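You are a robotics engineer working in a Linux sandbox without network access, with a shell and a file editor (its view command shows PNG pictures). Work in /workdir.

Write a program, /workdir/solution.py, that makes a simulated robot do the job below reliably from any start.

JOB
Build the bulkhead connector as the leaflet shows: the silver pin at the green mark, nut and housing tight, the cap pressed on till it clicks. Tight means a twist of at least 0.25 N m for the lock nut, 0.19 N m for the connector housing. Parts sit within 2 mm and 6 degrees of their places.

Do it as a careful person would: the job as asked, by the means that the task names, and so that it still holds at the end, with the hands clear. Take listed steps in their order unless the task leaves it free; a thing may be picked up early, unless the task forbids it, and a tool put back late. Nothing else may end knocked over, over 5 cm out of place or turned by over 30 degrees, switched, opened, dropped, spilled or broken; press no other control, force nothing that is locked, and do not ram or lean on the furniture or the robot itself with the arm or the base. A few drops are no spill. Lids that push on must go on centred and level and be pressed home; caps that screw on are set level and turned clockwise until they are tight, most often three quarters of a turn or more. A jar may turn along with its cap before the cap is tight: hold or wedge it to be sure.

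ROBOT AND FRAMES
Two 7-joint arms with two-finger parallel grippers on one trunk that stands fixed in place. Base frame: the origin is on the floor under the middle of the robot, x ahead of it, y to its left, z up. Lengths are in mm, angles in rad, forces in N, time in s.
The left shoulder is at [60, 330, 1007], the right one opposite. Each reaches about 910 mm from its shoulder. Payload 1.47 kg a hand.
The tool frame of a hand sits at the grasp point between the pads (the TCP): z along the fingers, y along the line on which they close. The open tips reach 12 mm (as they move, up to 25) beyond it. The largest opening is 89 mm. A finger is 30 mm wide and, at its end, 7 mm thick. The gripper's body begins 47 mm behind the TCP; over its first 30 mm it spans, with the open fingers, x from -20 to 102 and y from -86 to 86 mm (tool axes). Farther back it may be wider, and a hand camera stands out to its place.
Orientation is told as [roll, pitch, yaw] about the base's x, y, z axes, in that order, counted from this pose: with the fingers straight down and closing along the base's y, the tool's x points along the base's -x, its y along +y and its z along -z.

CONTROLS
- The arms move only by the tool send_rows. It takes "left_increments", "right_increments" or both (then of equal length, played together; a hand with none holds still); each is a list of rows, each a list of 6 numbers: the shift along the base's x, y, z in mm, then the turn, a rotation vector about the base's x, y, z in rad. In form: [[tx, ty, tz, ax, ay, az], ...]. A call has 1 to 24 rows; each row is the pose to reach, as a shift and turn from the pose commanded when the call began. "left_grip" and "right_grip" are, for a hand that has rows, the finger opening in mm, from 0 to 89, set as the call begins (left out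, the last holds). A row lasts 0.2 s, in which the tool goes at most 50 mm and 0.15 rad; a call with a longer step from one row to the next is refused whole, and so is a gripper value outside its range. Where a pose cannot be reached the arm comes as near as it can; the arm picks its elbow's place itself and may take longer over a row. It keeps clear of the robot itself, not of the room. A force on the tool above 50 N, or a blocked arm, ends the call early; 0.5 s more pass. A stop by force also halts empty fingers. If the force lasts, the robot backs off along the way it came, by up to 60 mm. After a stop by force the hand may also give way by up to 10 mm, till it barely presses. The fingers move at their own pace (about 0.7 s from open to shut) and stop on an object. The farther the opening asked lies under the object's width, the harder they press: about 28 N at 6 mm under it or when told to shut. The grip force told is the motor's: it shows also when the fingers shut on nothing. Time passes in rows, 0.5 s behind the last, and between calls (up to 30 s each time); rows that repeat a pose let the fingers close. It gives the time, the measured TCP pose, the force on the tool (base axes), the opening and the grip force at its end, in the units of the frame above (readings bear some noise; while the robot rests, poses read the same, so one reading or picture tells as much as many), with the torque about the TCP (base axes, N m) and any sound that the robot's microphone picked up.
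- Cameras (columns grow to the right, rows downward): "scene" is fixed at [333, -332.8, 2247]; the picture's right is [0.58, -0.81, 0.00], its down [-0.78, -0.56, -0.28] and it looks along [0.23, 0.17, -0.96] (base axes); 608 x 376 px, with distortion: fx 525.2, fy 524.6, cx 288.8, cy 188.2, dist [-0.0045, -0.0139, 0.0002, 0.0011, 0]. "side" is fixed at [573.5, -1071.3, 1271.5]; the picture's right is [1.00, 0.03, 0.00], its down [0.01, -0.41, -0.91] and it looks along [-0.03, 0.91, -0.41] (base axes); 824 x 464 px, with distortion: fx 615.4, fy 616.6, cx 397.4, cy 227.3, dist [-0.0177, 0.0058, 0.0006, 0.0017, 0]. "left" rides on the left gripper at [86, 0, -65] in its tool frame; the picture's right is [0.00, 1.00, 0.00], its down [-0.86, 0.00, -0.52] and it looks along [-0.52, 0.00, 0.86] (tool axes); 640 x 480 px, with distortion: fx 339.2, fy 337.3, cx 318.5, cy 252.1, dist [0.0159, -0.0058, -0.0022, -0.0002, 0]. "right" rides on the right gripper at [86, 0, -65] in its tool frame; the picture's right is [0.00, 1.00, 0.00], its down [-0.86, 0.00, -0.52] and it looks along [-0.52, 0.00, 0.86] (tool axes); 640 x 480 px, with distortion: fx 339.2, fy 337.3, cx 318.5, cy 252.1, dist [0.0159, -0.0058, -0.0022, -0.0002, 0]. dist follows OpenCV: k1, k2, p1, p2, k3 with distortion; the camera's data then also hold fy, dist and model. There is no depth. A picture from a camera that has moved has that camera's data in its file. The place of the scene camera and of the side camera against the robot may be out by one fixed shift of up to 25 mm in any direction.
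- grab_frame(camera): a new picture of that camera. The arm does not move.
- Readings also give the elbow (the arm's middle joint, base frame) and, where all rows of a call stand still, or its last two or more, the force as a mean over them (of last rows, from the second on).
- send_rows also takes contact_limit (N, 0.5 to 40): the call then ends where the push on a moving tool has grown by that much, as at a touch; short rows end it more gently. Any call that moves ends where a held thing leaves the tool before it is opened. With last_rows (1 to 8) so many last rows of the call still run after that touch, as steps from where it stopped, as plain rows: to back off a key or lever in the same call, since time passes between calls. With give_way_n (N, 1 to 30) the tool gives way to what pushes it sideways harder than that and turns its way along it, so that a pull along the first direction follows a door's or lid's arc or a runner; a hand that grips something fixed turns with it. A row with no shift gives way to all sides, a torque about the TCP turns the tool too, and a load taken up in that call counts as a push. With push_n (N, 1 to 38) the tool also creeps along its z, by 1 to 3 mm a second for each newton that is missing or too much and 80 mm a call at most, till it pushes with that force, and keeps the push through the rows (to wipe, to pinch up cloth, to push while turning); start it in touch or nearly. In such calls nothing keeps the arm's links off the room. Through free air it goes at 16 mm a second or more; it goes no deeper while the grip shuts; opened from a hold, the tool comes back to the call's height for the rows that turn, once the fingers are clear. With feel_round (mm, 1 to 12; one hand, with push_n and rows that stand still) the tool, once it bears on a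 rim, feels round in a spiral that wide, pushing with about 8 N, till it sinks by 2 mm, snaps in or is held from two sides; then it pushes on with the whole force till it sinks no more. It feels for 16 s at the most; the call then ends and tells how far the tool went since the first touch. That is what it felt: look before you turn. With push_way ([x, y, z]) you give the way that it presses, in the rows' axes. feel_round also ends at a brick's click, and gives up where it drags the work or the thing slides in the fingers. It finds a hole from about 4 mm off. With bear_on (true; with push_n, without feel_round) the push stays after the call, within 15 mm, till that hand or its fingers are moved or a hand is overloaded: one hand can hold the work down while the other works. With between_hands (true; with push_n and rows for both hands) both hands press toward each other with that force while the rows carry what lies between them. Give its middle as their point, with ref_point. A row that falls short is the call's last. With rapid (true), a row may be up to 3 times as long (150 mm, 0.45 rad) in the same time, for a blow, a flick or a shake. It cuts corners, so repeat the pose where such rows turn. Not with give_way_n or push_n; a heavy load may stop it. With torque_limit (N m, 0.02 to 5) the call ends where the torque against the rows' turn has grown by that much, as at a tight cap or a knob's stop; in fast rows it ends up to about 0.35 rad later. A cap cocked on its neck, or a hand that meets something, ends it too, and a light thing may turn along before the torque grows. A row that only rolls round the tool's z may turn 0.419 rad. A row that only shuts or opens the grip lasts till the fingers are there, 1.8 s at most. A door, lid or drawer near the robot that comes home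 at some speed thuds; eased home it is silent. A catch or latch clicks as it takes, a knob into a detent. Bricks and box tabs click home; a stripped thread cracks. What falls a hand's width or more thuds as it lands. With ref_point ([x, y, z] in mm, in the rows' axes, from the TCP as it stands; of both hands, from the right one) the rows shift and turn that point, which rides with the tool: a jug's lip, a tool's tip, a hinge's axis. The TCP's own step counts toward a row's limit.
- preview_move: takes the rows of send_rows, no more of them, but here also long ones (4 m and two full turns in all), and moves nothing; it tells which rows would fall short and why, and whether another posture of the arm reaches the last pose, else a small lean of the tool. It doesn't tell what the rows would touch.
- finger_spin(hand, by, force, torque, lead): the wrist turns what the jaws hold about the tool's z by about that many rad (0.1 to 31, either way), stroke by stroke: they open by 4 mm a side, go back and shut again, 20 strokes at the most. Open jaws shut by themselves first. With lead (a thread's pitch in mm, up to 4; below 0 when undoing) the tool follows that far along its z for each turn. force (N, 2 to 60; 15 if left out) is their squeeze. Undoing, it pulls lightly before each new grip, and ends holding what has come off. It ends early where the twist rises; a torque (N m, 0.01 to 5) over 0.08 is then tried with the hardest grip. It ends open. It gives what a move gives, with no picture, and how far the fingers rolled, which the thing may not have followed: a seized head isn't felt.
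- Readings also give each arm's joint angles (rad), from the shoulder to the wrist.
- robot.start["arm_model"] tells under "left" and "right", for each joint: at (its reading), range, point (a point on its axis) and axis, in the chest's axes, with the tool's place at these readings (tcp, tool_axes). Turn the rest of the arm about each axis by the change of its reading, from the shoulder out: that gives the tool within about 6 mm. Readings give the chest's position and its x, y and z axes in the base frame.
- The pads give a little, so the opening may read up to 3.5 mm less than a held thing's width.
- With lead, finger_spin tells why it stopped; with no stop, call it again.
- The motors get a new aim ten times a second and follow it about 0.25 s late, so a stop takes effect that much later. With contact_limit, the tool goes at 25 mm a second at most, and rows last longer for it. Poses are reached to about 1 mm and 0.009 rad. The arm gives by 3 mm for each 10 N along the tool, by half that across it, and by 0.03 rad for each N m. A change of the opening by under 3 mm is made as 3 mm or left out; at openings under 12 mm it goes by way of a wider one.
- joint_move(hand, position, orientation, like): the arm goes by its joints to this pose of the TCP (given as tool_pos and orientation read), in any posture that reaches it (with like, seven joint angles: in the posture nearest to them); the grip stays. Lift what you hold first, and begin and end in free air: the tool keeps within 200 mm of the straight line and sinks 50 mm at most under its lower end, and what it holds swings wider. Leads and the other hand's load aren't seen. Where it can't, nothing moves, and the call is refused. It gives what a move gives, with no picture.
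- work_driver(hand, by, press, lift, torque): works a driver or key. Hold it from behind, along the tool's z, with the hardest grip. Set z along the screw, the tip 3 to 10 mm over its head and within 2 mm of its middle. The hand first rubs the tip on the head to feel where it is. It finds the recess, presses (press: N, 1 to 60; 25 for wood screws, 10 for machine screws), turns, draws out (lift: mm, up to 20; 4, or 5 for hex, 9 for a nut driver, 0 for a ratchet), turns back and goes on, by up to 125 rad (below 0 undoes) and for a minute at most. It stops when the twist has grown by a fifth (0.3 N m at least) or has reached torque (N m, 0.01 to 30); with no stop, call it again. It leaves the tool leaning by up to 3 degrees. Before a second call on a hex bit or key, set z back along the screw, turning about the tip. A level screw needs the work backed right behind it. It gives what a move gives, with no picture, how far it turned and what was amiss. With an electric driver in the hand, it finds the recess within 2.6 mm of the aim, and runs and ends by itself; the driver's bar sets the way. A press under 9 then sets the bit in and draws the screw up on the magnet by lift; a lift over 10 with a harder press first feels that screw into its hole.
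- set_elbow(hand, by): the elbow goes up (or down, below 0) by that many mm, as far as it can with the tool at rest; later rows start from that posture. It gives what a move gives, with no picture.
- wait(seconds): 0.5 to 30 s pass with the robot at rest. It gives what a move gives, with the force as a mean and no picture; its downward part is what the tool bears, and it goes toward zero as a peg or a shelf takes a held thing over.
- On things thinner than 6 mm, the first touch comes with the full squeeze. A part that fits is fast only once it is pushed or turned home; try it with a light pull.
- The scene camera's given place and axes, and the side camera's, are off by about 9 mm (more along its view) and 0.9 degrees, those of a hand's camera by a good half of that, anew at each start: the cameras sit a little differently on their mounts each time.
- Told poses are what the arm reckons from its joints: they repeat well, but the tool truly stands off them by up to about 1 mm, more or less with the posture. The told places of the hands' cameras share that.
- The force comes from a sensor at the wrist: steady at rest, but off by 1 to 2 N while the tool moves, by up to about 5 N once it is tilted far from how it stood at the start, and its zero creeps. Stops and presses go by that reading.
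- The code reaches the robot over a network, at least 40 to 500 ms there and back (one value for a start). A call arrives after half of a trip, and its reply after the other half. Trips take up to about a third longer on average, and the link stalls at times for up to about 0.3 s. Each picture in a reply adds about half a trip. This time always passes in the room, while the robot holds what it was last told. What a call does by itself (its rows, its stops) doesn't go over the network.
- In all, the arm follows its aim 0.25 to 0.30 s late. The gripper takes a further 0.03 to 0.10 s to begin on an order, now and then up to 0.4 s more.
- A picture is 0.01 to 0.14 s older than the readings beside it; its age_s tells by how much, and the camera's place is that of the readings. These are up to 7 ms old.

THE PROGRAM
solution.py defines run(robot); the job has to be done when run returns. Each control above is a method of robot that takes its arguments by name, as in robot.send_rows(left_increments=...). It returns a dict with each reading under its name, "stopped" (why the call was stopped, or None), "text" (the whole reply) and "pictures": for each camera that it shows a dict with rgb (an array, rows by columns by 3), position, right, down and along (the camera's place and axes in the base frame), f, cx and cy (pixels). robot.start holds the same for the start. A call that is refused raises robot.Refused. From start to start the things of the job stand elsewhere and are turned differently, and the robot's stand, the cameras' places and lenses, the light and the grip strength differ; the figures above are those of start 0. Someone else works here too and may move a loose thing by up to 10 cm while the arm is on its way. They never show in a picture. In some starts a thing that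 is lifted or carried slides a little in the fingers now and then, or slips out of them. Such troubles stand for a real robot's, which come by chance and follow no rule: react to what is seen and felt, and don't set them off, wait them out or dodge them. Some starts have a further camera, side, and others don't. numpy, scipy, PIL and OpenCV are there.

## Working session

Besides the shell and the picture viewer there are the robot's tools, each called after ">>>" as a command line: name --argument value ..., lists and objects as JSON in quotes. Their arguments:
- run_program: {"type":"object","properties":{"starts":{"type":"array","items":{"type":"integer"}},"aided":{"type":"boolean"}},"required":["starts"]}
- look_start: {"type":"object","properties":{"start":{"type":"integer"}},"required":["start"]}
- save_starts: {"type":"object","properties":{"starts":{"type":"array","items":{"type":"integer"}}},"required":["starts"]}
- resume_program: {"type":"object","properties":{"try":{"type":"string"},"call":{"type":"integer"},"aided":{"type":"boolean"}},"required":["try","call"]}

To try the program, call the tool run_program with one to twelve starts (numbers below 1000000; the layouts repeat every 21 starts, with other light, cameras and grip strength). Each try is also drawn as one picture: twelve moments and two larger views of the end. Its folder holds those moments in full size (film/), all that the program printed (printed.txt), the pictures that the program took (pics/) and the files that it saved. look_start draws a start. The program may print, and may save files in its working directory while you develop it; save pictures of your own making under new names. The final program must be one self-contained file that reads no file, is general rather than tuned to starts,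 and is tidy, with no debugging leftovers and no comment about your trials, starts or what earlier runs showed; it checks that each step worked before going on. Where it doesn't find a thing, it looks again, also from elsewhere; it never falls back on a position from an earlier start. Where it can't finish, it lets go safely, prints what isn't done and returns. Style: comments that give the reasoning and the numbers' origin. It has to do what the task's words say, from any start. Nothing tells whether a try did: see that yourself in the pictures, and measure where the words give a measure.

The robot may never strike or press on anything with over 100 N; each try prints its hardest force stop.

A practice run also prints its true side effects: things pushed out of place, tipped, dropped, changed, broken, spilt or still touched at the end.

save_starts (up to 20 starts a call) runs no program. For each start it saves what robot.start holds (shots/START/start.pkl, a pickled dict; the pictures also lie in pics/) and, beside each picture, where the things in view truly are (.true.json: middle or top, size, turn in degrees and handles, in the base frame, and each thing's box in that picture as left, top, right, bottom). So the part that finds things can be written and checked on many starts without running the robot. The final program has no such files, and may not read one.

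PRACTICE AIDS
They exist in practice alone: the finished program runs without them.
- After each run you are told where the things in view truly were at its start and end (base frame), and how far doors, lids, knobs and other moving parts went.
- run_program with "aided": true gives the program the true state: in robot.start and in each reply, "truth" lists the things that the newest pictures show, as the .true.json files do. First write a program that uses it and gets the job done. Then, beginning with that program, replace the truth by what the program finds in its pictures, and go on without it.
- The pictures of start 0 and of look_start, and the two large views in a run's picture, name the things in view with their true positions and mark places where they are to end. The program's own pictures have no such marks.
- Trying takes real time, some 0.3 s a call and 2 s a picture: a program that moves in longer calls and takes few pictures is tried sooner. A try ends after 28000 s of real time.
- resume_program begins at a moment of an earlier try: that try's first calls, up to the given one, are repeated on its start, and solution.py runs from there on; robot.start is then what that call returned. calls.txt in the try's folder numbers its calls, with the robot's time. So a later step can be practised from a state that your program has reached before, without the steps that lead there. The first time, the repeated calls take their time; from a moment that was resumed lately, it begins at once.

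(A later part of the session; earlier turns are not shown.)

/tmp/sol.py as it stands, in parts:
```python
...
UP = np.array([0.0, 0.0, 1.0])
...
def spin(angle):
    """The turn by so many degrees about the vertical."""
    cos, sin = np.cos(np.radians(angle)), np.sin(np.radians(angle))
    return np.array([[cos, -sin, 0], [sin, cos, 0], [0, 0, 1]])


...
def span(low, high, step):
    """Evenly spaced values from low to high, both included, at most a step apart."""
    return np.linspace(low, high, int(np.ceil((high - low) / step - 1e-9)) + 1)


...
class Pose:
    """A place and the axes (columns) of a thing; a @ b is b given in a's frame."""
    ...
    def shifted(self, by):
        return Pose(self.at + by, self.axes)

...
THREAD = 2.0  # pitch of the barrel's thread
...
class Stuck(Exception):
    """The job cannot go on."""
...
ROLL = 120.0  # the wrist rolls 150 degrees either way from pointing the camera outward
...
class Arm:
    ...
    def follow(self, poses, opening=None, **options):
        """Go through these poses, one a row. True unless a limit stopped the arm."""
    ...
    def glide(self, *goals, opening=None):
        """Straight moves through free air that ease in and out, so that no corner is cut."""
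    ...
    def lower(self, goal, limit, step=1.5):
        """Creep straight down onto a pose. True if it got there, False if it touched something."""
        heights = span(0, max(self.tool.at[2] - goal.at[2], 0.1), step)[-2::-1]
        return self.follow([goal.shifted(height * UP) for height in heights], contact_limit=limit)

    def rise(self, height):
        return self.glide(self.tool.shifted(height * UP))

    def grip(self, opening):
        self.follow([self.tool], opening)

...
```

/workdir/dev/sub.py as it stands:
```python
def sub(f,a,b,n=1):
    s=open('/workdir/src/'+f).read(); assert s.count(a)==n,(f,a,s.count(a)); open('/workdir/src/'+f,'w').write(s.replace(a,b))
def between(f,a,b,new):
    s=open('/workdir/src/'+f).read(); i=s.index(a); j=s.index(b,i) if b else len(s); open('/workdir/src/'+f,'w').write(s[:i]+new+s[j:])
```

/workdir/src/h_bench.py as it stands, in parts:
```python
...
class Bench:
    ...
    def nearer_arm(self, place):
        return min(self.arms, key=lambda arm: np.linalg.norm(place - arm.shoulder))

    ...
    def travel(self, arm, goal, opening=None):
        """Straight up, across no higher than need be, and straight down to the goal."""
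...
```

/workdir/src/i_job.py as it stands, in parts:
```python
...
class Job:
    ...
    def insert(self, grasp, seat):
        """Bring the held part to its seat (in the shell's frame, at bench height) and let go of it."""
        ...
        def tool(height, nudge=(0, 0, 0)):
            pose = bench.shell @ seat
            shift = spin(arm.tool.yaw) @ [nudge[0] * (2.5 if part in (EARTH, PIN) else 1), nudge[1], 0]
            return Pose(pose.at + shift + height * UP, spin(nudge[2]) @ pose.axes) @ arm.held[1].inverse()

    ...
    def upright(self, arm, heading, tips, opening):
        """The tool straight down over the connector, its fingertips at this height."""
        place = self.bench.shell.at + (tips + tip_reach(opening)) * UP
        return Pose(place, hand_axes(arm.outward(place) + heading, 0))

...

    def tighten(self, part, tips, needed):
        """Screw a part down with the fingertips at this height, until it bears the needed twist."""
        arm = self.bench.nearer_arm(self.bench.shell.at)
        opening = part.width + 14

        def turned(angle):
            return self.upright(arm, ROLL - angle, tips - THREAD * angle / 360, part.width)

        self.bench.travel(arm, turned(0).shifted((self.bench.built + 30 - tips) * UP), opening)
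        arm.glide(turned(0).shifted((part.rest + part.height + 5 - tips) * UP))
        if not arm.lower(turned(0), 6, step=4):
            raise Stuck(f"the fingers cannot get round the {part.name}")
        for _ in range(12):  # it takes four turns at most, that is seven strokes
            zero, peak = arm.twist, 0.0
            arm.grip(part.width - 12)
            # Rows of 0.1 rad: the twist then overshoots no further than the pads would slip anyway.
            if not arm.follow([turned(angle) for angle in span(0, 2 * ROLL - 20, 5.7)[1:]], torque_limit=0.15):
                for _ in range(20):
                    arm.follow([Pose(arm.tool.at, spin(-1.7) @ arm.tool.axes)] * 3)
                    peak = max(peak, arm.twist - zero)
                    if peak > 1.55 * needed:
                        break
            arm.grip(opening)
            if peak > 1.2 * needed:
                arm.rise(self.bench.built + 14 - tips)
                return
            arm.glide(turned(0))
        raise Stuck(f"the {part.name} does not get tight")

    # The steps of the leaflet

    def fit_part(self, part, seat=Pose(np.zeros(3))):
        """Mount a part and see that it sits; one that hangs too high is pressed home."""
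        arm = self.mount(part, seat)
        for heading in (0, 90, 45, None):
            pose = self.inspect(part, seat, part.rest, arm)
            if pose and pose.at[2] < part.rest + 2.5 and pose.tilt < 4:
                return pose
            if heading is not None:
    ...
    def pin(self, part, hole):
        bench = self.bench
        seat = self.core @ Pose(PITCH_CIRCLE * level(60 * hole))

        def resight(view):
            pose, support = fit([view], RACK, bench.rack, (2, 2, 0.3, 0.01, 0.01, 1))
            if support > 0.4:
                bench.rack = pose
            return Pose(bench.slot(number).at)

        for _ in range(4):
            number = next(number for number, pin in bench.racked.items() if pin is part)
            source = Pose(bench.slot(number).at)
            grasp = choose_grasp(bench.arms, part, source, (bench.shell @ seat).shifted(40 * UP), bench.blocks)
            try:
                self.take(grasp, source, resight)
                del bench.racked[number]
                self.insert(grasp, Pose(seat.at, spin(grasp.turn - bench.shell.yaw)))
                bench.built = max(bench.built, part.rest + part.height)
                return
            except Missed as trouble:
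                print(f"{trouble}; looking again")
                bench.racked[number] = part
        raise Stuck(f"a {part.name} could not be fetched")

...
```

```bash
cd /workdir; cat dev/z_debug.py dev/build.sh dev/sub.py dev/off.py dev/vm.py; tail -n +150 runs/022_start3/log.txt | grep -v "l tighten.*n3 " | head -120
```

```text
# ---- debug tail ----
import pickle as _pk, sys as _sys, time as _time, traceback as _tb
np.set_printoptions(precision=1, suppress=True, linewidth=200)
_LOG = open('log.txt', 'w'); _N = [0, 0]; _T = {}
_NAMES = {GASKET: 'flange gasket', NUT: 'lock nut', LOWER: 'lower insert', SEAL: 'seal disc', UPPER: 'upper insert', HOUSING: 'connector housing', RING: 'coding ring', CAP: 'dust cap', EARTH: 'earth pin', PIN: 'contact pin'}
def _log(*a):
    print(*a, file=_LOG); _LOG.flush()
_print = print
def print(*a, **k):
    if 'file' not in k: _log('PRINT', *a)
    _print(*a, **k)
def _notes(r):
    return [l[:200].replace('the force on the tool changed by as much as was asked; the commanded pose now lies on the row','F').split(chr(39)+'s line')[0] for l in r['text'].split('\n') if l and not l.startswith(('left_', 'right_', 'chest', 'time:', 'stops so far')) and 'joints allow' not in l]
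def _wrap(cls, name):
    def deco(f):
        old = getattr(cls, name); setattr(cls, name, lambda *a, **k: f(old, *a, **k))
    return deco
def _ps(p):
    return 'None' if p is None else '%s yaw %.1f tilt %.1f' % (p.at, p.yaw, p.tilt)
def _truth(part, pose):
    c = pose.apply([0, 0, part.height / 2]); ts = [t for t in _T.get('now', []) if t['name'] == _NAMES[part]]
    if not ts: return 'no truth'
    t = min(ts, key=lambda t: np.linalg.norm(c - t['centre']))
    if part is LOWER: c = pose.apply([0, 1, part.height / 2])
    return 'err %s dyaw %.1f truetilt %s' % (c - t['centre'], wrap(pose.yaw - t['yaw'], part.period) if part.period else 0, t['tilt'])
@_wrap(Arm, 'look')
def _(old, s):
    r = s.robot.grab_frame(camera=s.side); _N[0] += 1; _N[1] += 1
    _T['now'] = r.get('truth', []); who = _sys._getframe(2).f_code.co_name
    d = dict(pictures=r['pictures'], truth=_T['now'], mount=(s.mount.at, s.mount.axes), state={k: v for k, v in s.reply.items() if k not in ('pictures', 'arm_model')},
             held=s.held and (s.held[0].name, s.held[1].at, s.held[1].axes))
    b = _T['job'].bench
    d['bench'] = {k: (getattr(b, k).at, getattr(b, k).axes) for k in ('fixture', 'shell', 'rack') if getattr(b, k)}; d['built'] = b.built; d['core'] = (_T['job'].core.at, _T['job'].core.axes)
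    name = 'v%03d_%s_%s' % (_N[0], _T.get('step', ''), who); _pk.dump(d, open(name + '.pkl', 'wb')); _log('  look', name, 'call', _N[1])
    return View(r['pictures'][s.side], s)
@_wrap(Arm, 'follow')
def _(old, s, poses, opening=None, **k):
    ok = old(s, poses, opening, **k); _N[1] += (len(poses) + 21) // 22
    who = _sys._getframe(2).f_code.co_name; e = s.tool.at - poses[-1].at
    if who != 'glide' or not ok or _notes(s.reply) or np.linalg.norm(e) > 2:
        _log('    %s %s t%.0f n%d' % (s.side[0], who, s.reply['time'], len(poses)), s.tool.at, 'e', e, 'h%.0f' % s.tool.yaw, 'F', s.force, 'Mz', s.twist, 'w', s.opening, s.grip_force, _notes(s.reply) or '')
    return ok
@_wrap(Arm, 'unwind')
def _(old, s):
    old(s); _N[1] += 1; _log('  unwind', s.side, s.tool.at, s.joints, _notes(s.reply) or '')
@_wrap(Bench, 'calibrate')
def _(old, s, arm):
    old(s, arm); _log('  calib', arm.side, arm.mount.at - CAMERA.at, np.degrees(rotvec(arm.mount.axes @ CAMERA.axes.T)).round(2).tolist(), _ps(s.fixture))
@_wrap(Bench, 'anchor')
def _(old, s, view, arm):
    old(s, view, arm); t = [(t['centre'][:2], t['yaw']) for t in _T['now'] if t['name'] == 'connector shell']
    _log('  anchor', _ps(s.fixture), '| shell', _ps(s.fixture.inverse() @ s.shell), t, _T['fits'][-2:])
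_fit = fit
def fit(*a, **k):
    r = _fit(*a, **k); _T.setdefault('fits', []).append(round(float(r[1]), 2)); return r
@_wrap(Job, 'take')
def _(old, s, grasp, source, resight):
    _log(' take', grasp.part.name, grasp.arm.side, 'h%.0f lean %.0f turn %.0f gap %.0f' % (grasp.heading, grasp.lean, grasp.turn, grasp.gap), _ps(source), 'spare %.0f' % grasp.arm.spare(grasp.tool(source.at)))
    def rs(view):
        p = resight(view); _log('  resight', _ps(p), _T['fits'][-1:], _truth(grasp.part, p) if p else ''); return p
    return old(s, grasp, source, rs)
@_wrap(Job, 'check_in_hand')
def _(old, s, arm, view):
    part, a = arm.held; old(s, arm, view); b = arm.held[1]; F = spin(view.tool.yaw); A, B = view.tool @ a, view.tool @ b
    _log('  inhand', part.name, 'moved', (B.at - A.at) @ F, np.degrees(rotvec(B.axes @ A.axes.T)) @ F, _T['fits'][-2:], '| before', _truth(part, A), '| after', _truth(part, B))
@_wrap(Job, 'inspect')
def _(old, s, part, seat, height, *a):
    p = old(s, part, seat, height, *a); _log('  inspect', part.name, 'want', height, _ps(p), _T['fits'][-1:], _truth(part, s.bench.shell @ (p or seat.shifted(height * UP)))); return p
@_wrap(Job, 'press')
def _(old, s, *a):
    r = old(s, *a); _log('  press', a[0].name, a[1:], 'above %.1f' % r); return r
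@_wrap(Job, '__init__')
def _(old, s, robot):
    old(s, robot); _T['job'] = s
def _step(cls, n):
    @_wrap(cls, n)
    def _(old, s, *a):
        _T['step'] = n; _log('STEP', n, 'call', _N[1], 'cpu %.0f' % _time.process_time())
        if n == _STOP_AT: raise Stuck('debug stop')
        return old(s, *a)
_STOP_AT = None
_step(Bench, 'survey')
for _n in ('gasket', 'nut', 'lower_insert', 'pins', 'seal', 'upper_insert', 'housing', 'ring', 'cap'): _step(Job, _n)
_run = run
def run(robot):
    try: _run(robot)
    except Exception: _log(_tb.format_exc()); raise
    _log('END call', _N[1], 'cpu %.0f' % _time.process_time())
#!/bin/bash
# build.sh [final|STOP_AT]
cd /workdir
cat src/[a-y]_*.py > solution.py
if [ "$1" != final ]; then
  if [ -n "$1" ]; then sed "s/^_STOP_AT = None/_STOP_AT = '$1'/" dev/z_debug.py >> solution.py; else cat dev/z_debug.py >> solution.py; fi
fi
python -m py_compile solution.py && wc -l solution.py
def sub(f,a,b,n=1):
    s=open('/workdir/src/'+f).read(); assert s.count(a)==n,(f,a,s.count(a)); open('/workdir/src/'+f,'w').write(s.replace(a,b))
def between(f,a,b,new):
    s=open('/workdir/src/'+f).read(); i=s.index(a); j=s.index(b,i) if b else len(s); open('/workdir/src/'+f,'w').write(s[:i]+new+s[j:])
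import sys,glob,pickle,os,time
sys.path.insert(0,'/workdir/dev')
def _load():
    src=''.join(open(f).read() for f in sorted(glob.glob('/workdir/src/[a-y]_*.py')))
    open('/tmp/sol.py','w').write(src); exec(compile(src,'/tmp/sol.py','exec'),globals())
_load()
np.set_printoptions(precision=2,suppress=True,linewidth=180)
def tool_of(st,h): return Pose(np.array(st[h+'_tool_pos']),Rotation.from_euler('xyz',st[h+'_orientation']).as_matrix()@np.diag([-1.,1,-1]))
def view(f,mount=None):
    r=pickle.load(open(f,'rb')); h=list(r['pictures'])[0]; st=r['state']
    m=mount[h] if isinstance(mount,dict) else mount
    import types; v=View(r['pictures'][h],types.SimpleNamespace(side=h,tool=tool_of(st,h),opening=st[h+'_grip_width'],mount=m or (Pose(*r['mount']) if 'mount' in r else CAMERA),held=None)); v.r=r; v.side=h; v.truth={t['name']:t for t in r.get('truth',[])}; v.file=f
    return v
def show(ims,cols=3,scale=1,out='/workdir/pics/m.png'):
    ims=[np.clip(i,0,255).astype(np.uint8) for i in ims]; ims=[np.dstack([i]*3) if i.ndim==2 else i for i in ims]
    if scale!=1: ims=[cv2.resize(i,None,fx=scale,fy=scale,interpolation=cv2.INTER_AREA if scale<1 else cv2.INTER_CUBIC) for i in ims]
    H=max(i.shape[0] for i in ims); W=max(i.shape[1] for i in ims); rows=(len(ims)+cols-1)//cols
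    o=np.zeros((rows*H,cols*W,3),np.uint8)
    for k,i in enumerate(ims): o[(k//cols)*H:(k//cols)*H+i.shape[0],(k%cols)*W:(k%cols)*W+i.shape[1]]=i
    cv2.imwrite(out,o[...,::-1])
RUNS={2:'runs/019_start2',**{s:f'runs/020_start{s}' for s in (1,3,4,5,11,19,20)}}
def mounts(s):
    c=pickle.load(open('/workdir/dev/cal0.pkl','rb')); return {h:nudged(CAMERA,c[s,h][:6]) for h in ('left','right')}
def overlay(v,items,half=None,scale=4,centre=None):
    """items: (shape,pose). crop round the first"""
    sh,p=items[0]; e=sh.edges(p.inverse().apply(v.camera.at)); px=v.project(p.apply(e[:,:3]))
    c=(px.min(0)+px.max(0))/2 if centre is None else centre
    half=half or int((px.max(0)-px.min(0)).max()/2+12)
    sc=scale if scale<20 else scale/(2*half)
    M=np.array([[sc,0,sc*(half-c[0])],[0,sc,sc*(half-c[1])]])
    n=int(round(2*half*sc))
    im=np.clip(cv2.warpAffine(v.rgb*(0.7+0.3*v.free[...,None]).astype(np.float32),M,(n,n),flags=cv2.INTER_CUBIC),0,255).astype(np.uint8)
    for sh,p in items:
        e=seen_edges(v,sh,p)
        for q in v.project(p.apply(e[:,:3])): cv2.circle(im,tuple(np.round((M[:,:2]@q+M[:,2])*8).astype(int)),8,(255,0,255),-1,cv2.LINE_AA,3)
    return im
def label(im,t):
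    im=np.ascontiguousarray(np.clip(im,0,255).astype(np.uint8))
    for k,l in enumerate(str(t).split('\n')): cv2.putText(im,l,(3,14+15*k),0,.45,(0,0,0),3); cv2.putText(im,l,(3,14+15*k),0,.45,(255,255,0),1)
    return im
def ortho(v,c,half=80,res=.25,step=10):
    g=np.arange(-half,half+1e-6,res); X,Y=np.meshgrid(-g,-g,indexing='ij')
    im=v.colours(np.stack([c[0]+X,c[1]+Y,np.full_like(X,c[2])],-1)); im=np.clip(im,0,255).astype(np.uint8); ov=im.copy(); n=len(g)
    for k in np.arange(-(half//step)*step,half+.1,step):
        p=int(round((k+half)/res)); col=(255,0,255) if k==0 else (0,255,255); cv2.line(ov,(p,0),(p,n),col,1); cv2.line(ov,(0,p),(n,p),col,1)
    return cv2.addWeighted(im,.75,ov,.25,0)
"""vm.py run pattern... : montage of saved views (cropped), with the held part's believed outline"""
import sys; sys.path.insert(0,'/workdir/dev')
from off import *
PARTS={p.name:p for p in LOOSE+(EARTH,PIN)}
if __name__=='__main__':
    a=sys.argv[1:]; full='-f' in a; a=[x for x in a if x!='-f']
    fs=[]
    for x in a:
        r,p=x.split('/'); fs+=sorted(glob.glob(f'/workdir/runs/{r}*/v*{p}*.pkl'))
    ims=[]
    for f in fs[:24]:
        v=view(f); im=255*(np.clip(v.rgb,0,255)/255)**.8
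        ims.append(label(im if full else im[100:460,120:520],f.split('/')[-2]+'\n'+os.path.basename(f)[:-4]))
    show(ims,3 if full else 5)
    l tighten t352 n39 [665.5   0.2 789.9] e [ 0.3 -0.1  0.7] h-36 F [ 0.5  0.7 -0.4] Mz -0.05 w 57.6 23.9 ['stopped in row 3 (left hand): the torque grew by the amount asked; the commanded pose is now the measured one']
    l grip t378 n1 [665.3  -0.  789.7] e [ 0.   0.  -0.1] h-70 F [-0.1  0.2 -0.3] Mz -0.01 w 71.2 0.0 
    l grip t388 n1 [665.4   0.3 790.6] e [-0.1 -0.1  0.2] h92 F [-1.1  0.1  0.3] Mz 0.02 w 57.2 24.0 
    l tighten t395 n39 [664.9   0.6 789.9] e [-0.3  0.3  0.7] h-45 F [-0.2  0.1 -0.3] Mz -0.05 w 57.2 24.0 ['stopped in row 4 (left hand): the torque grew by the amount asked; the commanded pose is now the measured one']
    l grip t421 n1 [665.1   0.7 789.7] e [0. 0. 0.] h-79 F [-0.1  0.2 -0.3] Mz 0.0 w 70.8 0.0 
    l grip t431 n1 [665.1  -0.2 790.5] e [-0.1  0.   0.3] h91 F [-0.5  0.5 -0.1] Mz 0.0 w 57.6 24.3 
    l tighten t439 n39 [664.9   0.7 789.9] e [-0.3  0.4  0.7] h-52 F [-0.1  0.8 -0.4] Mz -0.06 w 57.6 24.0 ['stopped in row 5 (left hand): the torque grew by the amount asked; the commanded pose is now the measured one']
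    l grip t465 n1 [665.1   0.8 789.8] e [0.  0.  0.1] h-86 F [-0.2  0.1 -0.5] Mz 0.0 w 71.2 0.1 
    l grip t475 n1 [664.9   0.  790.5] e [0.  0.1 0.1] h91 F [ 0.1  0.1 -0.4] Mz 0.0 w 57.6 23.8 
    l tighten t487 n39 [665.6   0.8 789.7] e [0.4 0.5 0.5] h-128 F [-1.4  0.8  2.7] Mz 0.03 w 57.6 23.6 
    l grip t488 n1 [665.4   0.9 789.2] e [-0.2  0.1 -0.5] h-128 F [-0.4  0.2 -0.4] Mz -0.01 w 71.6 0.0 
    l grip t499 n1 [665.1   0.2 790.7] e [0.1 0.1 0.3] h91 F [-0.7  0.7  0.2] Mz 0.0 w 57.2 23.1 
    l tighten t505 n39 [665.    0.7 790. ] e [-0.2  0.4  0.8] h-40 F [0.  0.8 0.5] Mz -0.24 w 57.2 23.8 ['stopped in row 3 (left hand): the torque grew by the amount asked; the commanded pose is now the measured one']
    l grip t509 n1 [665.    0.8 790. ] e [0. 0. 0.] h-43 F [-0.1  0.2 -0.6] Mz -0.01 w 71.2 0.1 
  look v021_nut_look_at call 276
  anchor [665.5   0.2 739. ] yaw -0.1 tilt 0.0 | shell [-0.1 -0.1 -0. ] yaw -0.6 tilt 0.0 [([665.0, 0.0], -91.0)] [0.98, 1.0]
  inspect lock nut want 28 [ 0.1 -0.  27.5] yaw 0.0 tilt 2.2 [0.68] err [ 0.7  0.  -0.9] dyaw 0.0 truetilt 0
STEP lower_insert call 276 cpu 16
 take lower insert left h57 lean 19 turn -112 gap 7 [718.6 296.8 740. ] yaw 21.2 tilt 0.0 spare 104
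  look v022_lower_insert_take call 278
  resight [793.8 339.2 740. ] yaw 13.6 tilt 0.0 [0.86] err [0.6 0.1 0.5] dyaw -0.4 truetilt 0
PRINT the lower insert is not where it was; looking again
 take lower insert left h51 lean 19 turn -104 gap 7 [793.8 339.2 740. ] yaw 13.6 tilt 0.0 spare 42
  look v023_lower_insert_take call 280
  resight [794.2 339.5 740. ] yaw 13.5 tilt 0.0 [0.93] err [1.  0.5 0.5] dyaw -0.5 truetilt 0
    l lower t525 n8 [789.4 334.9 784.9] e [-0.7  0.4 -0.3] h51 F [-0.2  0.2 -0.2] Mz -0.01 w 56.0 0.0 
    l grip t527 n1 [789.3 335.  785.1] e [-0.1  0.1  0.2] h51 F [-0.3  0.2 -0.1] Mz -0.02 w 42.0 18.8 
  look v024_lower_insert_insert call 287
  inhand lower insert moved [-0.2 -0.1  0.5] [0.2 1.  0.3] [0.71, 0.71] | before err [ 0.2 -0.6 -0.3] dyaw 0.1 truetilt 0 | after err [ 0.  -0.7  0.2] dyaw 0.4 truetilt 0
  anchor [665.5   0.  738.9] yaw -0.1 tilt 0.0 | shell [-0.1  0.  -0. ] yaw -0.7 tilt 0.0 [([665.0, 0.0], -91.0)] [0.98, 1.0]
    l lower t540 n11 [661.2   6.1 812.4] e [-0.   0.2  0.1] h-54 F [-0.1  0.2 -0.8] Mz -0.01 w 42.0 19.0 
    l grip t541 n1 [661.2   6.1 812.5] e [0.  0.  0.1] h-54 F [ 0.   0.1 -0.3] Mz -0.01 w 52.0 0.1 
  look v025_lower_insert_look_at call 293
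  anchor [665.6   0.3 738.6] yaw -0.1 tilt 0.0 | shell [-0.2  0.  -0. ] yaw -0.6 tilt 0.0 [([665.0, 0.0], -91.0)] [0.99, 1.0]
  inspect lower insert want 24 [-0.7  0.4 24.8] yaw -90.2 tilt 1.2 [0.93] err [ 0.  -0.4 -0.1] dyaw 0.1 truetilt 0
STEP pins call 293 cpu 17
  look v026_pins_look_at call 296
 take silver pin right h3 lean 19 turn 25 gap 7 [ 685.1 -186.1  743.3] yaw 0.0 tilt 0.0 spare 164
  look v027_pins_take call 298
  resight [ 685.4 -186.   743.5] yaw 0.0 tilt 0.0 [0.82] err [ 0.4 -1.  -1. ] dyaw 0.0 truetilt 0
    r lower t559 n15 [ 678.7 -185.9  826.7] e [0.1 0.4 0. ] h3 F [0.5 0.6 0.1] Mz -0.03 w 19.6 0.1 
    r grip t560 n1 [ 678.3 -186.7  826.8] e [-0.4 -0.8  0.1] h3 F [ 0.9  0.4 -0.3] Mz -0.03 w 6.0 22.9 
  look v028_pins_insert call 304
  inhand silver pin moved [-0.4 -0.3  0. ] [-0.2 -0.6 -0. ] [0.36, 0.41] | before err [ 0.8 -1.2 -1.6] dyaw 0.0 truetilt 0 | after err [ 0.1 -1.7 -1.6] dyaw 0.0 truetilt 0
  anchor [665.8  -0.9 738.8] yaw 0.1 tilt 0.0 | shell [-0.3 -0.1 -0. ] yaw -0.5 tilt 0.0 [([665.0, 0.0], -91.0)] [1.0, 1.0]
    r lower t571 n11 [659.7 -16.7 862. ] e [ 0.1 -0.9  0. ] h28 F [0.8 0.4 0. ] Mz -0.02 w 6.0 23.0 
    r grip t572 n1 [659.7 -16.7 861.9] e [ 0.   0.  -0.1] h28 F [0.8 0.6 0. ] Mz -0.01 w 16.0 0.2 
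 take gold pin right h-20 lean 25 turn 48 gap 7 [ 645.4 -222.   743.8] yaw 0.0 tilt 0.0 spare 220
  look v029_pins_take call 310
  resight [ 645.4 -222.1  744.1] yaw 0.0 tilt 0.0 [0.77] err [ 0.4 -1.1  0.1] dyaw 0.0 truetilt 0
    r lower t584 n14 [ 635.9 -218.2  827.7] e [-0.3  0.7 -0.1] h-19 F [0.8 0.7 0.1] Mz -0.07 w 20.0 0.1 
    r grip t584 n1 [ 635.8 -218.1  828.3] e [-0.1  0.1  0.6] h-19 F [0.5 0.7 0.1] Mz -0.06 w 6.0 23.2 
  look v030_pins_insert call 316
  inhand gold pin moved [0. 0. 0.] [0. 0. 0.] [0.27, 0.27] | before err [ 0.8 -1.4 -0.2] dyaw 0.0 truetilt 0 | after err [ 0.8 -1.4 -0.2] dyaw 0.0 truetilt 0
  anchor [665.8  -0.8 738.5] yaw 0.1 tilt 0.0 | shell [-0.4  0.  -0. ] yaw -0.8 tilt 0.0 [([665.0, 0.0], -91.0)] [1.0, 0.85]
    r lower t596 n11 [644.6 -10.3 862.5] e [0.2 0.5 0.2] h29 F [1.  0.5 0.1] Mz -0.03 w 6.0 22.8 
    r grip t597 n1 [644.6 -10.4 862.4] e [ 0.  -0.1 -0.1] h29 F [0.6 0.6 0.3] Mz -0.03 w 16.0 0.1 
Traceback (most recent call last):
  File "solution.py", line 1378, in run
    try: _run(robot)
         ~~~~^^^^^^^
  File "solution.py", line 1285, in run
    steps[0][1]()
    ~~~~~~~~~~~^^
  File "solution.py", line 1308, in <lambda>
    old = getattr(cls, name); setattr(cls, name, lambda *a, **k: f(old, *a, **k))
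                                                                 ~^^^^^^^^^^^^^^
  File "solution.py", line 1372, in _
    return old(s, *a)
  File "solution.py", line 1250, in pins
    self.pin(PIN, hole)
    ~~~~~~~~^^^^^^^^^^^
  File "solution.py", line 1236, in pin
    self.take(grasp, source, resight)
    ~~~~~~~~~^^^^^^^^^^^^^^^^^^^^^^^^
  File "solution.py", line 1308, in <lambda>
    old = getattr(cls, name); setattr(cls, name, lambda *a, **k: f(old, *a, **k))
                                                                 ~^^^^^^^^^^^^^^
  File "solution.py", line 1350, in _
    _log(' take', grasp.part.name, grasp.arm.side, 'h%.0f lean %.0f turn %.0f gap %.0f' % (grasp.heading, grasp.lean, grasp.turn, grasp.gap), _ps(source), 'spare %.0f' % grasp.arm.spare(grasp.tool(source.at)))
                  ^^^^^^^^^^
AttributeError: 'NoneType' object has no attribute 'part'
```

```bash
cd /workdir; grep -n "tighten\|l grip" runs/022_start3/log.txt | awk '{for(i=1;i<=NF;i++) if($i=="Mz") printf "%s:%s ", substr($3,1,1), $(i+1)}' | fold -w 200; echo; cat runs/022_start3/printed.txt; sed -n 1,12p runs/022_start3/calls.txt | cut -c1-200; grep -n "torque" runs/022_start3/calls.txt | cut -c1-260 | head; ls runs/022_start3 | head -60
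```

```text
g:-0.01 g:-0.01 g:0.0 g:-0.01 g:0.0 t:-0.01 t:0.04 t:0.04 t:0.05 t:0.05 t:0.05 t:0.07 t:0.07 t:0.07 t:0.07 t:0.07 t:0.04 t:0.04 t:0.04 t:0.05 t:0.07 t:0.09 t:0.1 t:0.12 t:0.09 t:0.11 g:-0.01 g:0.0 t:-
0.05 t:0.05 t:0.04 t:0.04 t:0.05 t:0.04 t:0.06 t:0.06 t:0.05 t:0.05 t:0.04 t:0.07 t:0.06 t:0.07 t:0.07 t:0.07 t:0.06 t:0.03 t:0.04 t:0.05 t:0.05 g:0.0 g:0.0 t:-0.02 t:0.06 t:0.07 t:0.08 t:0.06 t:0.08 
t:0.08 t:0.09 t:0.08 t:0.09 t:0.09 t:0.05 t:0.05 t:0.05 t:0.06 t:0.08 t:0.09 t:0.11 t:0.13 t:0.13 t:0.1 g:-0.01 g:0.0 t:-0.07 t:0.04 t:0.06 t:0.03 t:0.03 t:0.04 t:0.04 t:0.05 t:0.07 t:0.07 t:0.07 t:0.
06 t:0.09 t:0.1 t:0.08 t:0.08 t:0.09 t:0.07 t:0.08 t:0.08 t:0.07 g:0.0 g:-0.01 t:-0.05 t:0.04 t:0.04 t:0.04 t:0.04 t:0.05 t:0.05 t:0.06 t:0.05 t:0.08 t:0.06 t:0.06 t:0.05 t:0.04 t:0.04 t:0.04 t:0.04 t
:0.05 t:0.07 t:0.08 t:0.08 g:-0.01 g:0.02 t:-0.05 t:0.02 t:0.05 t:0.04 t:0.05 t:0.06 t:0.05 t:0.08 t:0.07 t:0.06 t:0.06 t:0.04 t:0.03 t:0.04 t:0.03 t:0.05 t:0.08 t:0.08 t:0.09 t:0.11 t:0.1 g:0.0 g:0.0
 t:-0.06 t:0.02 t:0.02 t:0.03 t:0.03 t:0.04 t:0.07 t:0.05 t:0.06 t:0.07 t:0.05 t:0.02 t:0.04 t:0.04 t:0.04 t:0.06 t:0.08 t:0.11 t:0.14 t:0.12 t:0.13 g:0.0 g:0.0 t:0.03 g:-0.01 g:0.0 t:-0.24 t:-0.01 t:
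0.4 g:-0.01 g:-0.02 g:-0.01 
the lower insert is not where it was; looking again
Traceback (most recent call last):
  File "solution.py", line 1378, in run
    try: _run(robot)
         ~~~~^^^^^^^
  File "solution.py", line 1285, in run
    steps[0][1]()
    ~~~~~~~~~~~^^
  File "solution.py", line 1308, in <lambda>
    old = getattr(cls, name); setattr(cls, name, lambda *a, **k: f(old, *a, **k))
                                                                 ~^^^^^^^^^^^^^^
  File "solution.py", line 1372, in _
    return old(s, *a)
  File "solution.py", line 1250, in pins
    self.pin(PIN, hole)
    ~~~~~~~~^^^^^^^^^^^
  File "solution.py", line 1236, in pin
    self.take(grasp, source, resight)
    ~~~~~~~~~^^^^^^^^^^^^^^^^^^^^^^^^
  File "solution.py", line 1308, in <lambda>
    old = getattr(cls, name); setattr(cls, name, lambda *a, **k: f(old, *a, **k))
                                                                 ~^^^^^^^^^^^^^^
  File "solution.py", line 1350, in _
    _log(' take', grasp.part.name, grasp.arm.side, 'h%.0f lean %.0f turn %.0f gap %.0f' % (grasp.heading, grasp.lean, grasp.turn, grasp.gap), _ps(source), 'spare %.0f' % grasp.arm.spare(grasp.tool(source.at)))
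                  ^^^^^^^^^^
AttributeError: 'NoneType' object has no attribute 'part'
1 3.5 s joint_move
2 7.2 s joint_move
3 9.8 s send_rows
4 9.9 s grab_frame
5 12.9 s send_rows
6 13.0 s grab_frame
7 16.5 s send_rows
8 19.7 s send_rows
9 19.8 s grab_frame
10 22.8 s send_rows
11 22.9 s grab_frame
12 26.7 s send_rows
calls.txt
film
film.png
log.txt
pics
printed.txt
solution.py
v001_survey_look_at.pkl
v002_survey_look_at.pkl
v003_survey_look_at.pkl
v004_survey_look_at.pkl
v005_survey_look_at.pkl
v006_survey_look_at.pkl
v007_survey_look_at.pkl
v008_survey_look_at.pkl
v009_survey_look_at.pkl
v010_survey_look_at.pkl
v011_survey_look_at.pkl
v012_survey_look_at.pkl
v013_survey_look_at.pkl
v014_survey_look_at.pkl
v015_gasket_take.pkl
v016_gasket_insert.pkl
v017_gasket_insert.pkl
v018_nut_take.pkl
v019_nut_insert.pkl
v020_nut_look_at.pkl
v021_nut_look_at.pkl
v022_lower_insert_take.pkl
v023_lower_insert_take.pkl
v024_lower_insert_insert.pkl
v025_lower_insert_look_at.pkl
v026_pins_look_at.pkl
v027_pins_take.pkl
v028_pins_insert.pkl
v029_pins_take.pkl
v030_pins_insert.pkl
```

```bash
cd /workdir; cat > /tmp/e1.py <<'EOF'
import sys; sys.path.insert(0,'dev')
from sub import *
sub('i_job.py',"(bench.shell @ seat).shifted(40 * UP), bench.blocks)","(bench.shell @ seat).shifted(50 * UP), bench.blocks)")
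between('i_job.py',"    def tighten(","    # The steps of the leaflet",'''    def tighten(self, part, tips, needed):
        """Screw a part down with the fingertips at this height, until it bears the needed twist."""
        arm = self.bench.nearer_arm(self.bench.shell.at)
        opening, stroke = part.width + 14, 2 * ROLL - 20

        def turned(angle):
            return self.upright(arm, ROLL - angle, tips - THREAD * angle / 360, part.width)

        self.bench.travel(arm, turned(0).shifted((self.bench.built + 30 - tips) * UP), opening)
        arm.glide(turned(0).shifted((part.rest + part.height + 5 - tips) * UP))
        if not arm.lower(turned(0), 6, step=4):
            raise Stuck(f"the fingers cannot get round the {part.name}")
        for _ in range(12):  # it takes four turns at most, that is seven strokes
            zero, peak, angle = arm.twist, 0.0, 0.0
            arm.grip(part.width - 12)
            while angle < stroke - 5 and peak < 1.2 * needed:
                # Rows of 0.1 rad: the twist then overshoots no further than the pads would slip anyway.
                if not arm.follow([turned(a) for a in span(angle, stroke, 5.7)[1:]], torque_limit=0.22):
                    peak = self.bear(arm, 1.55 * needed + zero) - zero
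                angle = turned(0).yaw - arm.tool.yaw
            arm.grip(opening)
            if peak >= 1.2 * needed:
                arm.rise(self.bench.built + 14 - tips)
                return
            arm.glide(turned(0))
        raise Stuck(f"the {part.name} does not get tight")

    def bear(self, arm, twist):
        """Turn on in small steps, reading the twist at rest, until it reaches this. Gives the highest."""
        peak = -np.inf
        for _ in range(10):
            arm.follow([Pose(arm.tool.at, spin(-1.7) @ arm.tool.axes)] * 3)
            peak = max(peak, arm.twist)
            if peak > twist:
                break
        return peak

''')
EOF
python /tmp/e1.py; dev/build.sh
```

```text
1388 solution.py
```

>>> run_program --starts '[3,2]' --aided true

```text
start 3: the program ran to its end; ended at 843 s after 375 calls; force stops 0; side effects: none; picture: runs/023_start3/film.png
truly, at the start (base frame, mm): flange gasket middle [665.0, 170.0, 756.0], turned -90.0 degrees; lower insert middle [718.0, 298.0, 755.0], turned 21.0 degrees; earth pin middle [685.0, -185.0, 787.0], turned -90.0 degrees; contact pin middle [685.0, -221.0, 785.0], turned -90.0 degrees; contact pin middle [645.0, -149.0, 785.0], turned -90.0 degrees; contact pin middle [645.0, -185.0, 785.0], turned -90.0 degrees; contact pin middle [645.0, -221.0, 785.0], turned -90.0 degrees; contact pin middle [685.0, -149.0, 785.0], turned -90.0 degrees; seal disc middle [564.0, 43.0, 744.0], turned 153.0 degrees; upper insert middle [707.0, 96.0, 747.0], turned -152.0 degrees; coding ring middle [799.0, -182.0, 745.0], turned -84.0 degrees; lock nut middle [562.0, 253.0, 745.0], turned -35.0 degrees; connector housing middle [807.0, 20.0, 770.0], turned -111.0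 degrees; dust cap middle [694.0, -354.0, 747.0], turned -5.0 degrees; connector shell middle [665.0, 0.0, 763.0], turned -90.0 degrees
truly, at the end (base frame, mm): flange gasket middle [666.0, 0.0, 766.0], turned -91.0 degrees; lower insert middle [666.0, 0.0, 779.0], turned -91.0 degrees; earth pin middle [675.0, -6.0, 790.0], turned -61.0 degrees; contact pin middle [664.0, -12.0, 788.0], turned -63.0 degrees; contact pin middle [665.0, 13.0, 788.0], turned -93.0 degrees; contact pin middle [654.0, 7.0, 788.0], turned -61.0 degrees; contact pin middle [654.0, -6.0, 788.0], turned -61.0 degrees; contact pin middle [676.0, 6.0, 788.0], turned -103.0 degrees; seal disc middle [665.0, 1.0, 800.0], turned -152.0 degrees; upper insert middle [664.0, 1.0, 811.0], turned -92.0 degrees; coding ring middle [665.0, 0.0, 819.0], turned -67.0 degrees; lock nut middle [665.0, 0.0, 772.0], turned -12.0 degrees; connector housing middle [665.0, 0.0, 808.0], turned -70.0 degrees; dust cap middle [665.0, 0.0, 835.0], turned 53.0 degrees
the seal disc slipped out of the fingers; looking again
the cap slipped out of the fingers; looking again

start 2: the program ran to its end; ended at 917 s after 378 calls; force stops 0; side effects: none; picture: runs/023_start2/film.png
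truly, at the start (base frame, mm): flange gasket middle [665.0, 170.0, 756.0], turned -90.0 degrees; lower insert middle [661.0, 269.0, 755.0], turned -149.0 degrees; earth pin middle [685.0, -185.0, 787.0], turned -90.0 degrees; contact pin middle [685.0, -221.0, 785.0], turned -90.0 degrees; contact pin middle [645.0, -149.0, 785.0], turned -90.0 degrees; contact pin middle [645.0, -185.0, 785.0], turned -90.0 degrees; contact pin middle [645.0, -221.0, 785.0], turned -90.0 degrees; contact pin middle [685.0, -149.0, 785.0], turned -90.0 degrees; seal disc middle [747.0, 210.0, 744.0], turned 74.0 degrees; upper insert middle [579.0, 253.0, 747.0], turned -136.0 degrees; coding ring middle [798.0, -296.0, 745.0], turned 86.0 degrees; lock nut middle [552.0, 137.0, 745.0], turned 102.0 degrees; connector housing middle [780.0, -156.0, 770.0], turned 58.0 degrees; dust cap middle [569.0, -272.0, 747.0], turned 55.0 degrees; connector shell middle [665.0, 0.0, 763.0], turned -90.0 degrees
truly, at the end (base frame, mm): flange gasket middle [665.0, 0.0, 766.0], turned -161.0 degrees; lower insert middle [667.0, 0.0, 779.0], turned -91.0 degrees; earth pin middle [665.0, -12.0, 790.0], turned -62.0 degrees; contact pin middle [676.0, -6.0, 788.0], turned -54.0 degrees; contact pin middle [665.0, 12.0, 788.0], turned -90.0 degrees; contact pin middle [654.0, 6.0, 788.0], turned -61.0 degrees; contact pin middle [654.0, -6.0, 788.0], turned -59.0 degrees; contact pin middle [676.0, 6.0, 788.0], turned -84.0 degrees; seal disc middle [665.0, 0.0, 800.0], turned 31.0 degrees; upper insert middle [665.0, 0.0, 811.0], turned 150.0 degrees; coding ring middle [665.0, 0.0, 819.0], turned 112.0 degrees; lock nut middle [665.0, 0.0, 772.0], turned 80.0 degrees; connector housing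 middle [665.0, 0.0, 808.0], turned 83.0 degrees; dust cap middle [665.0, 0.0, 835.0], turned 128.0 degrees
```

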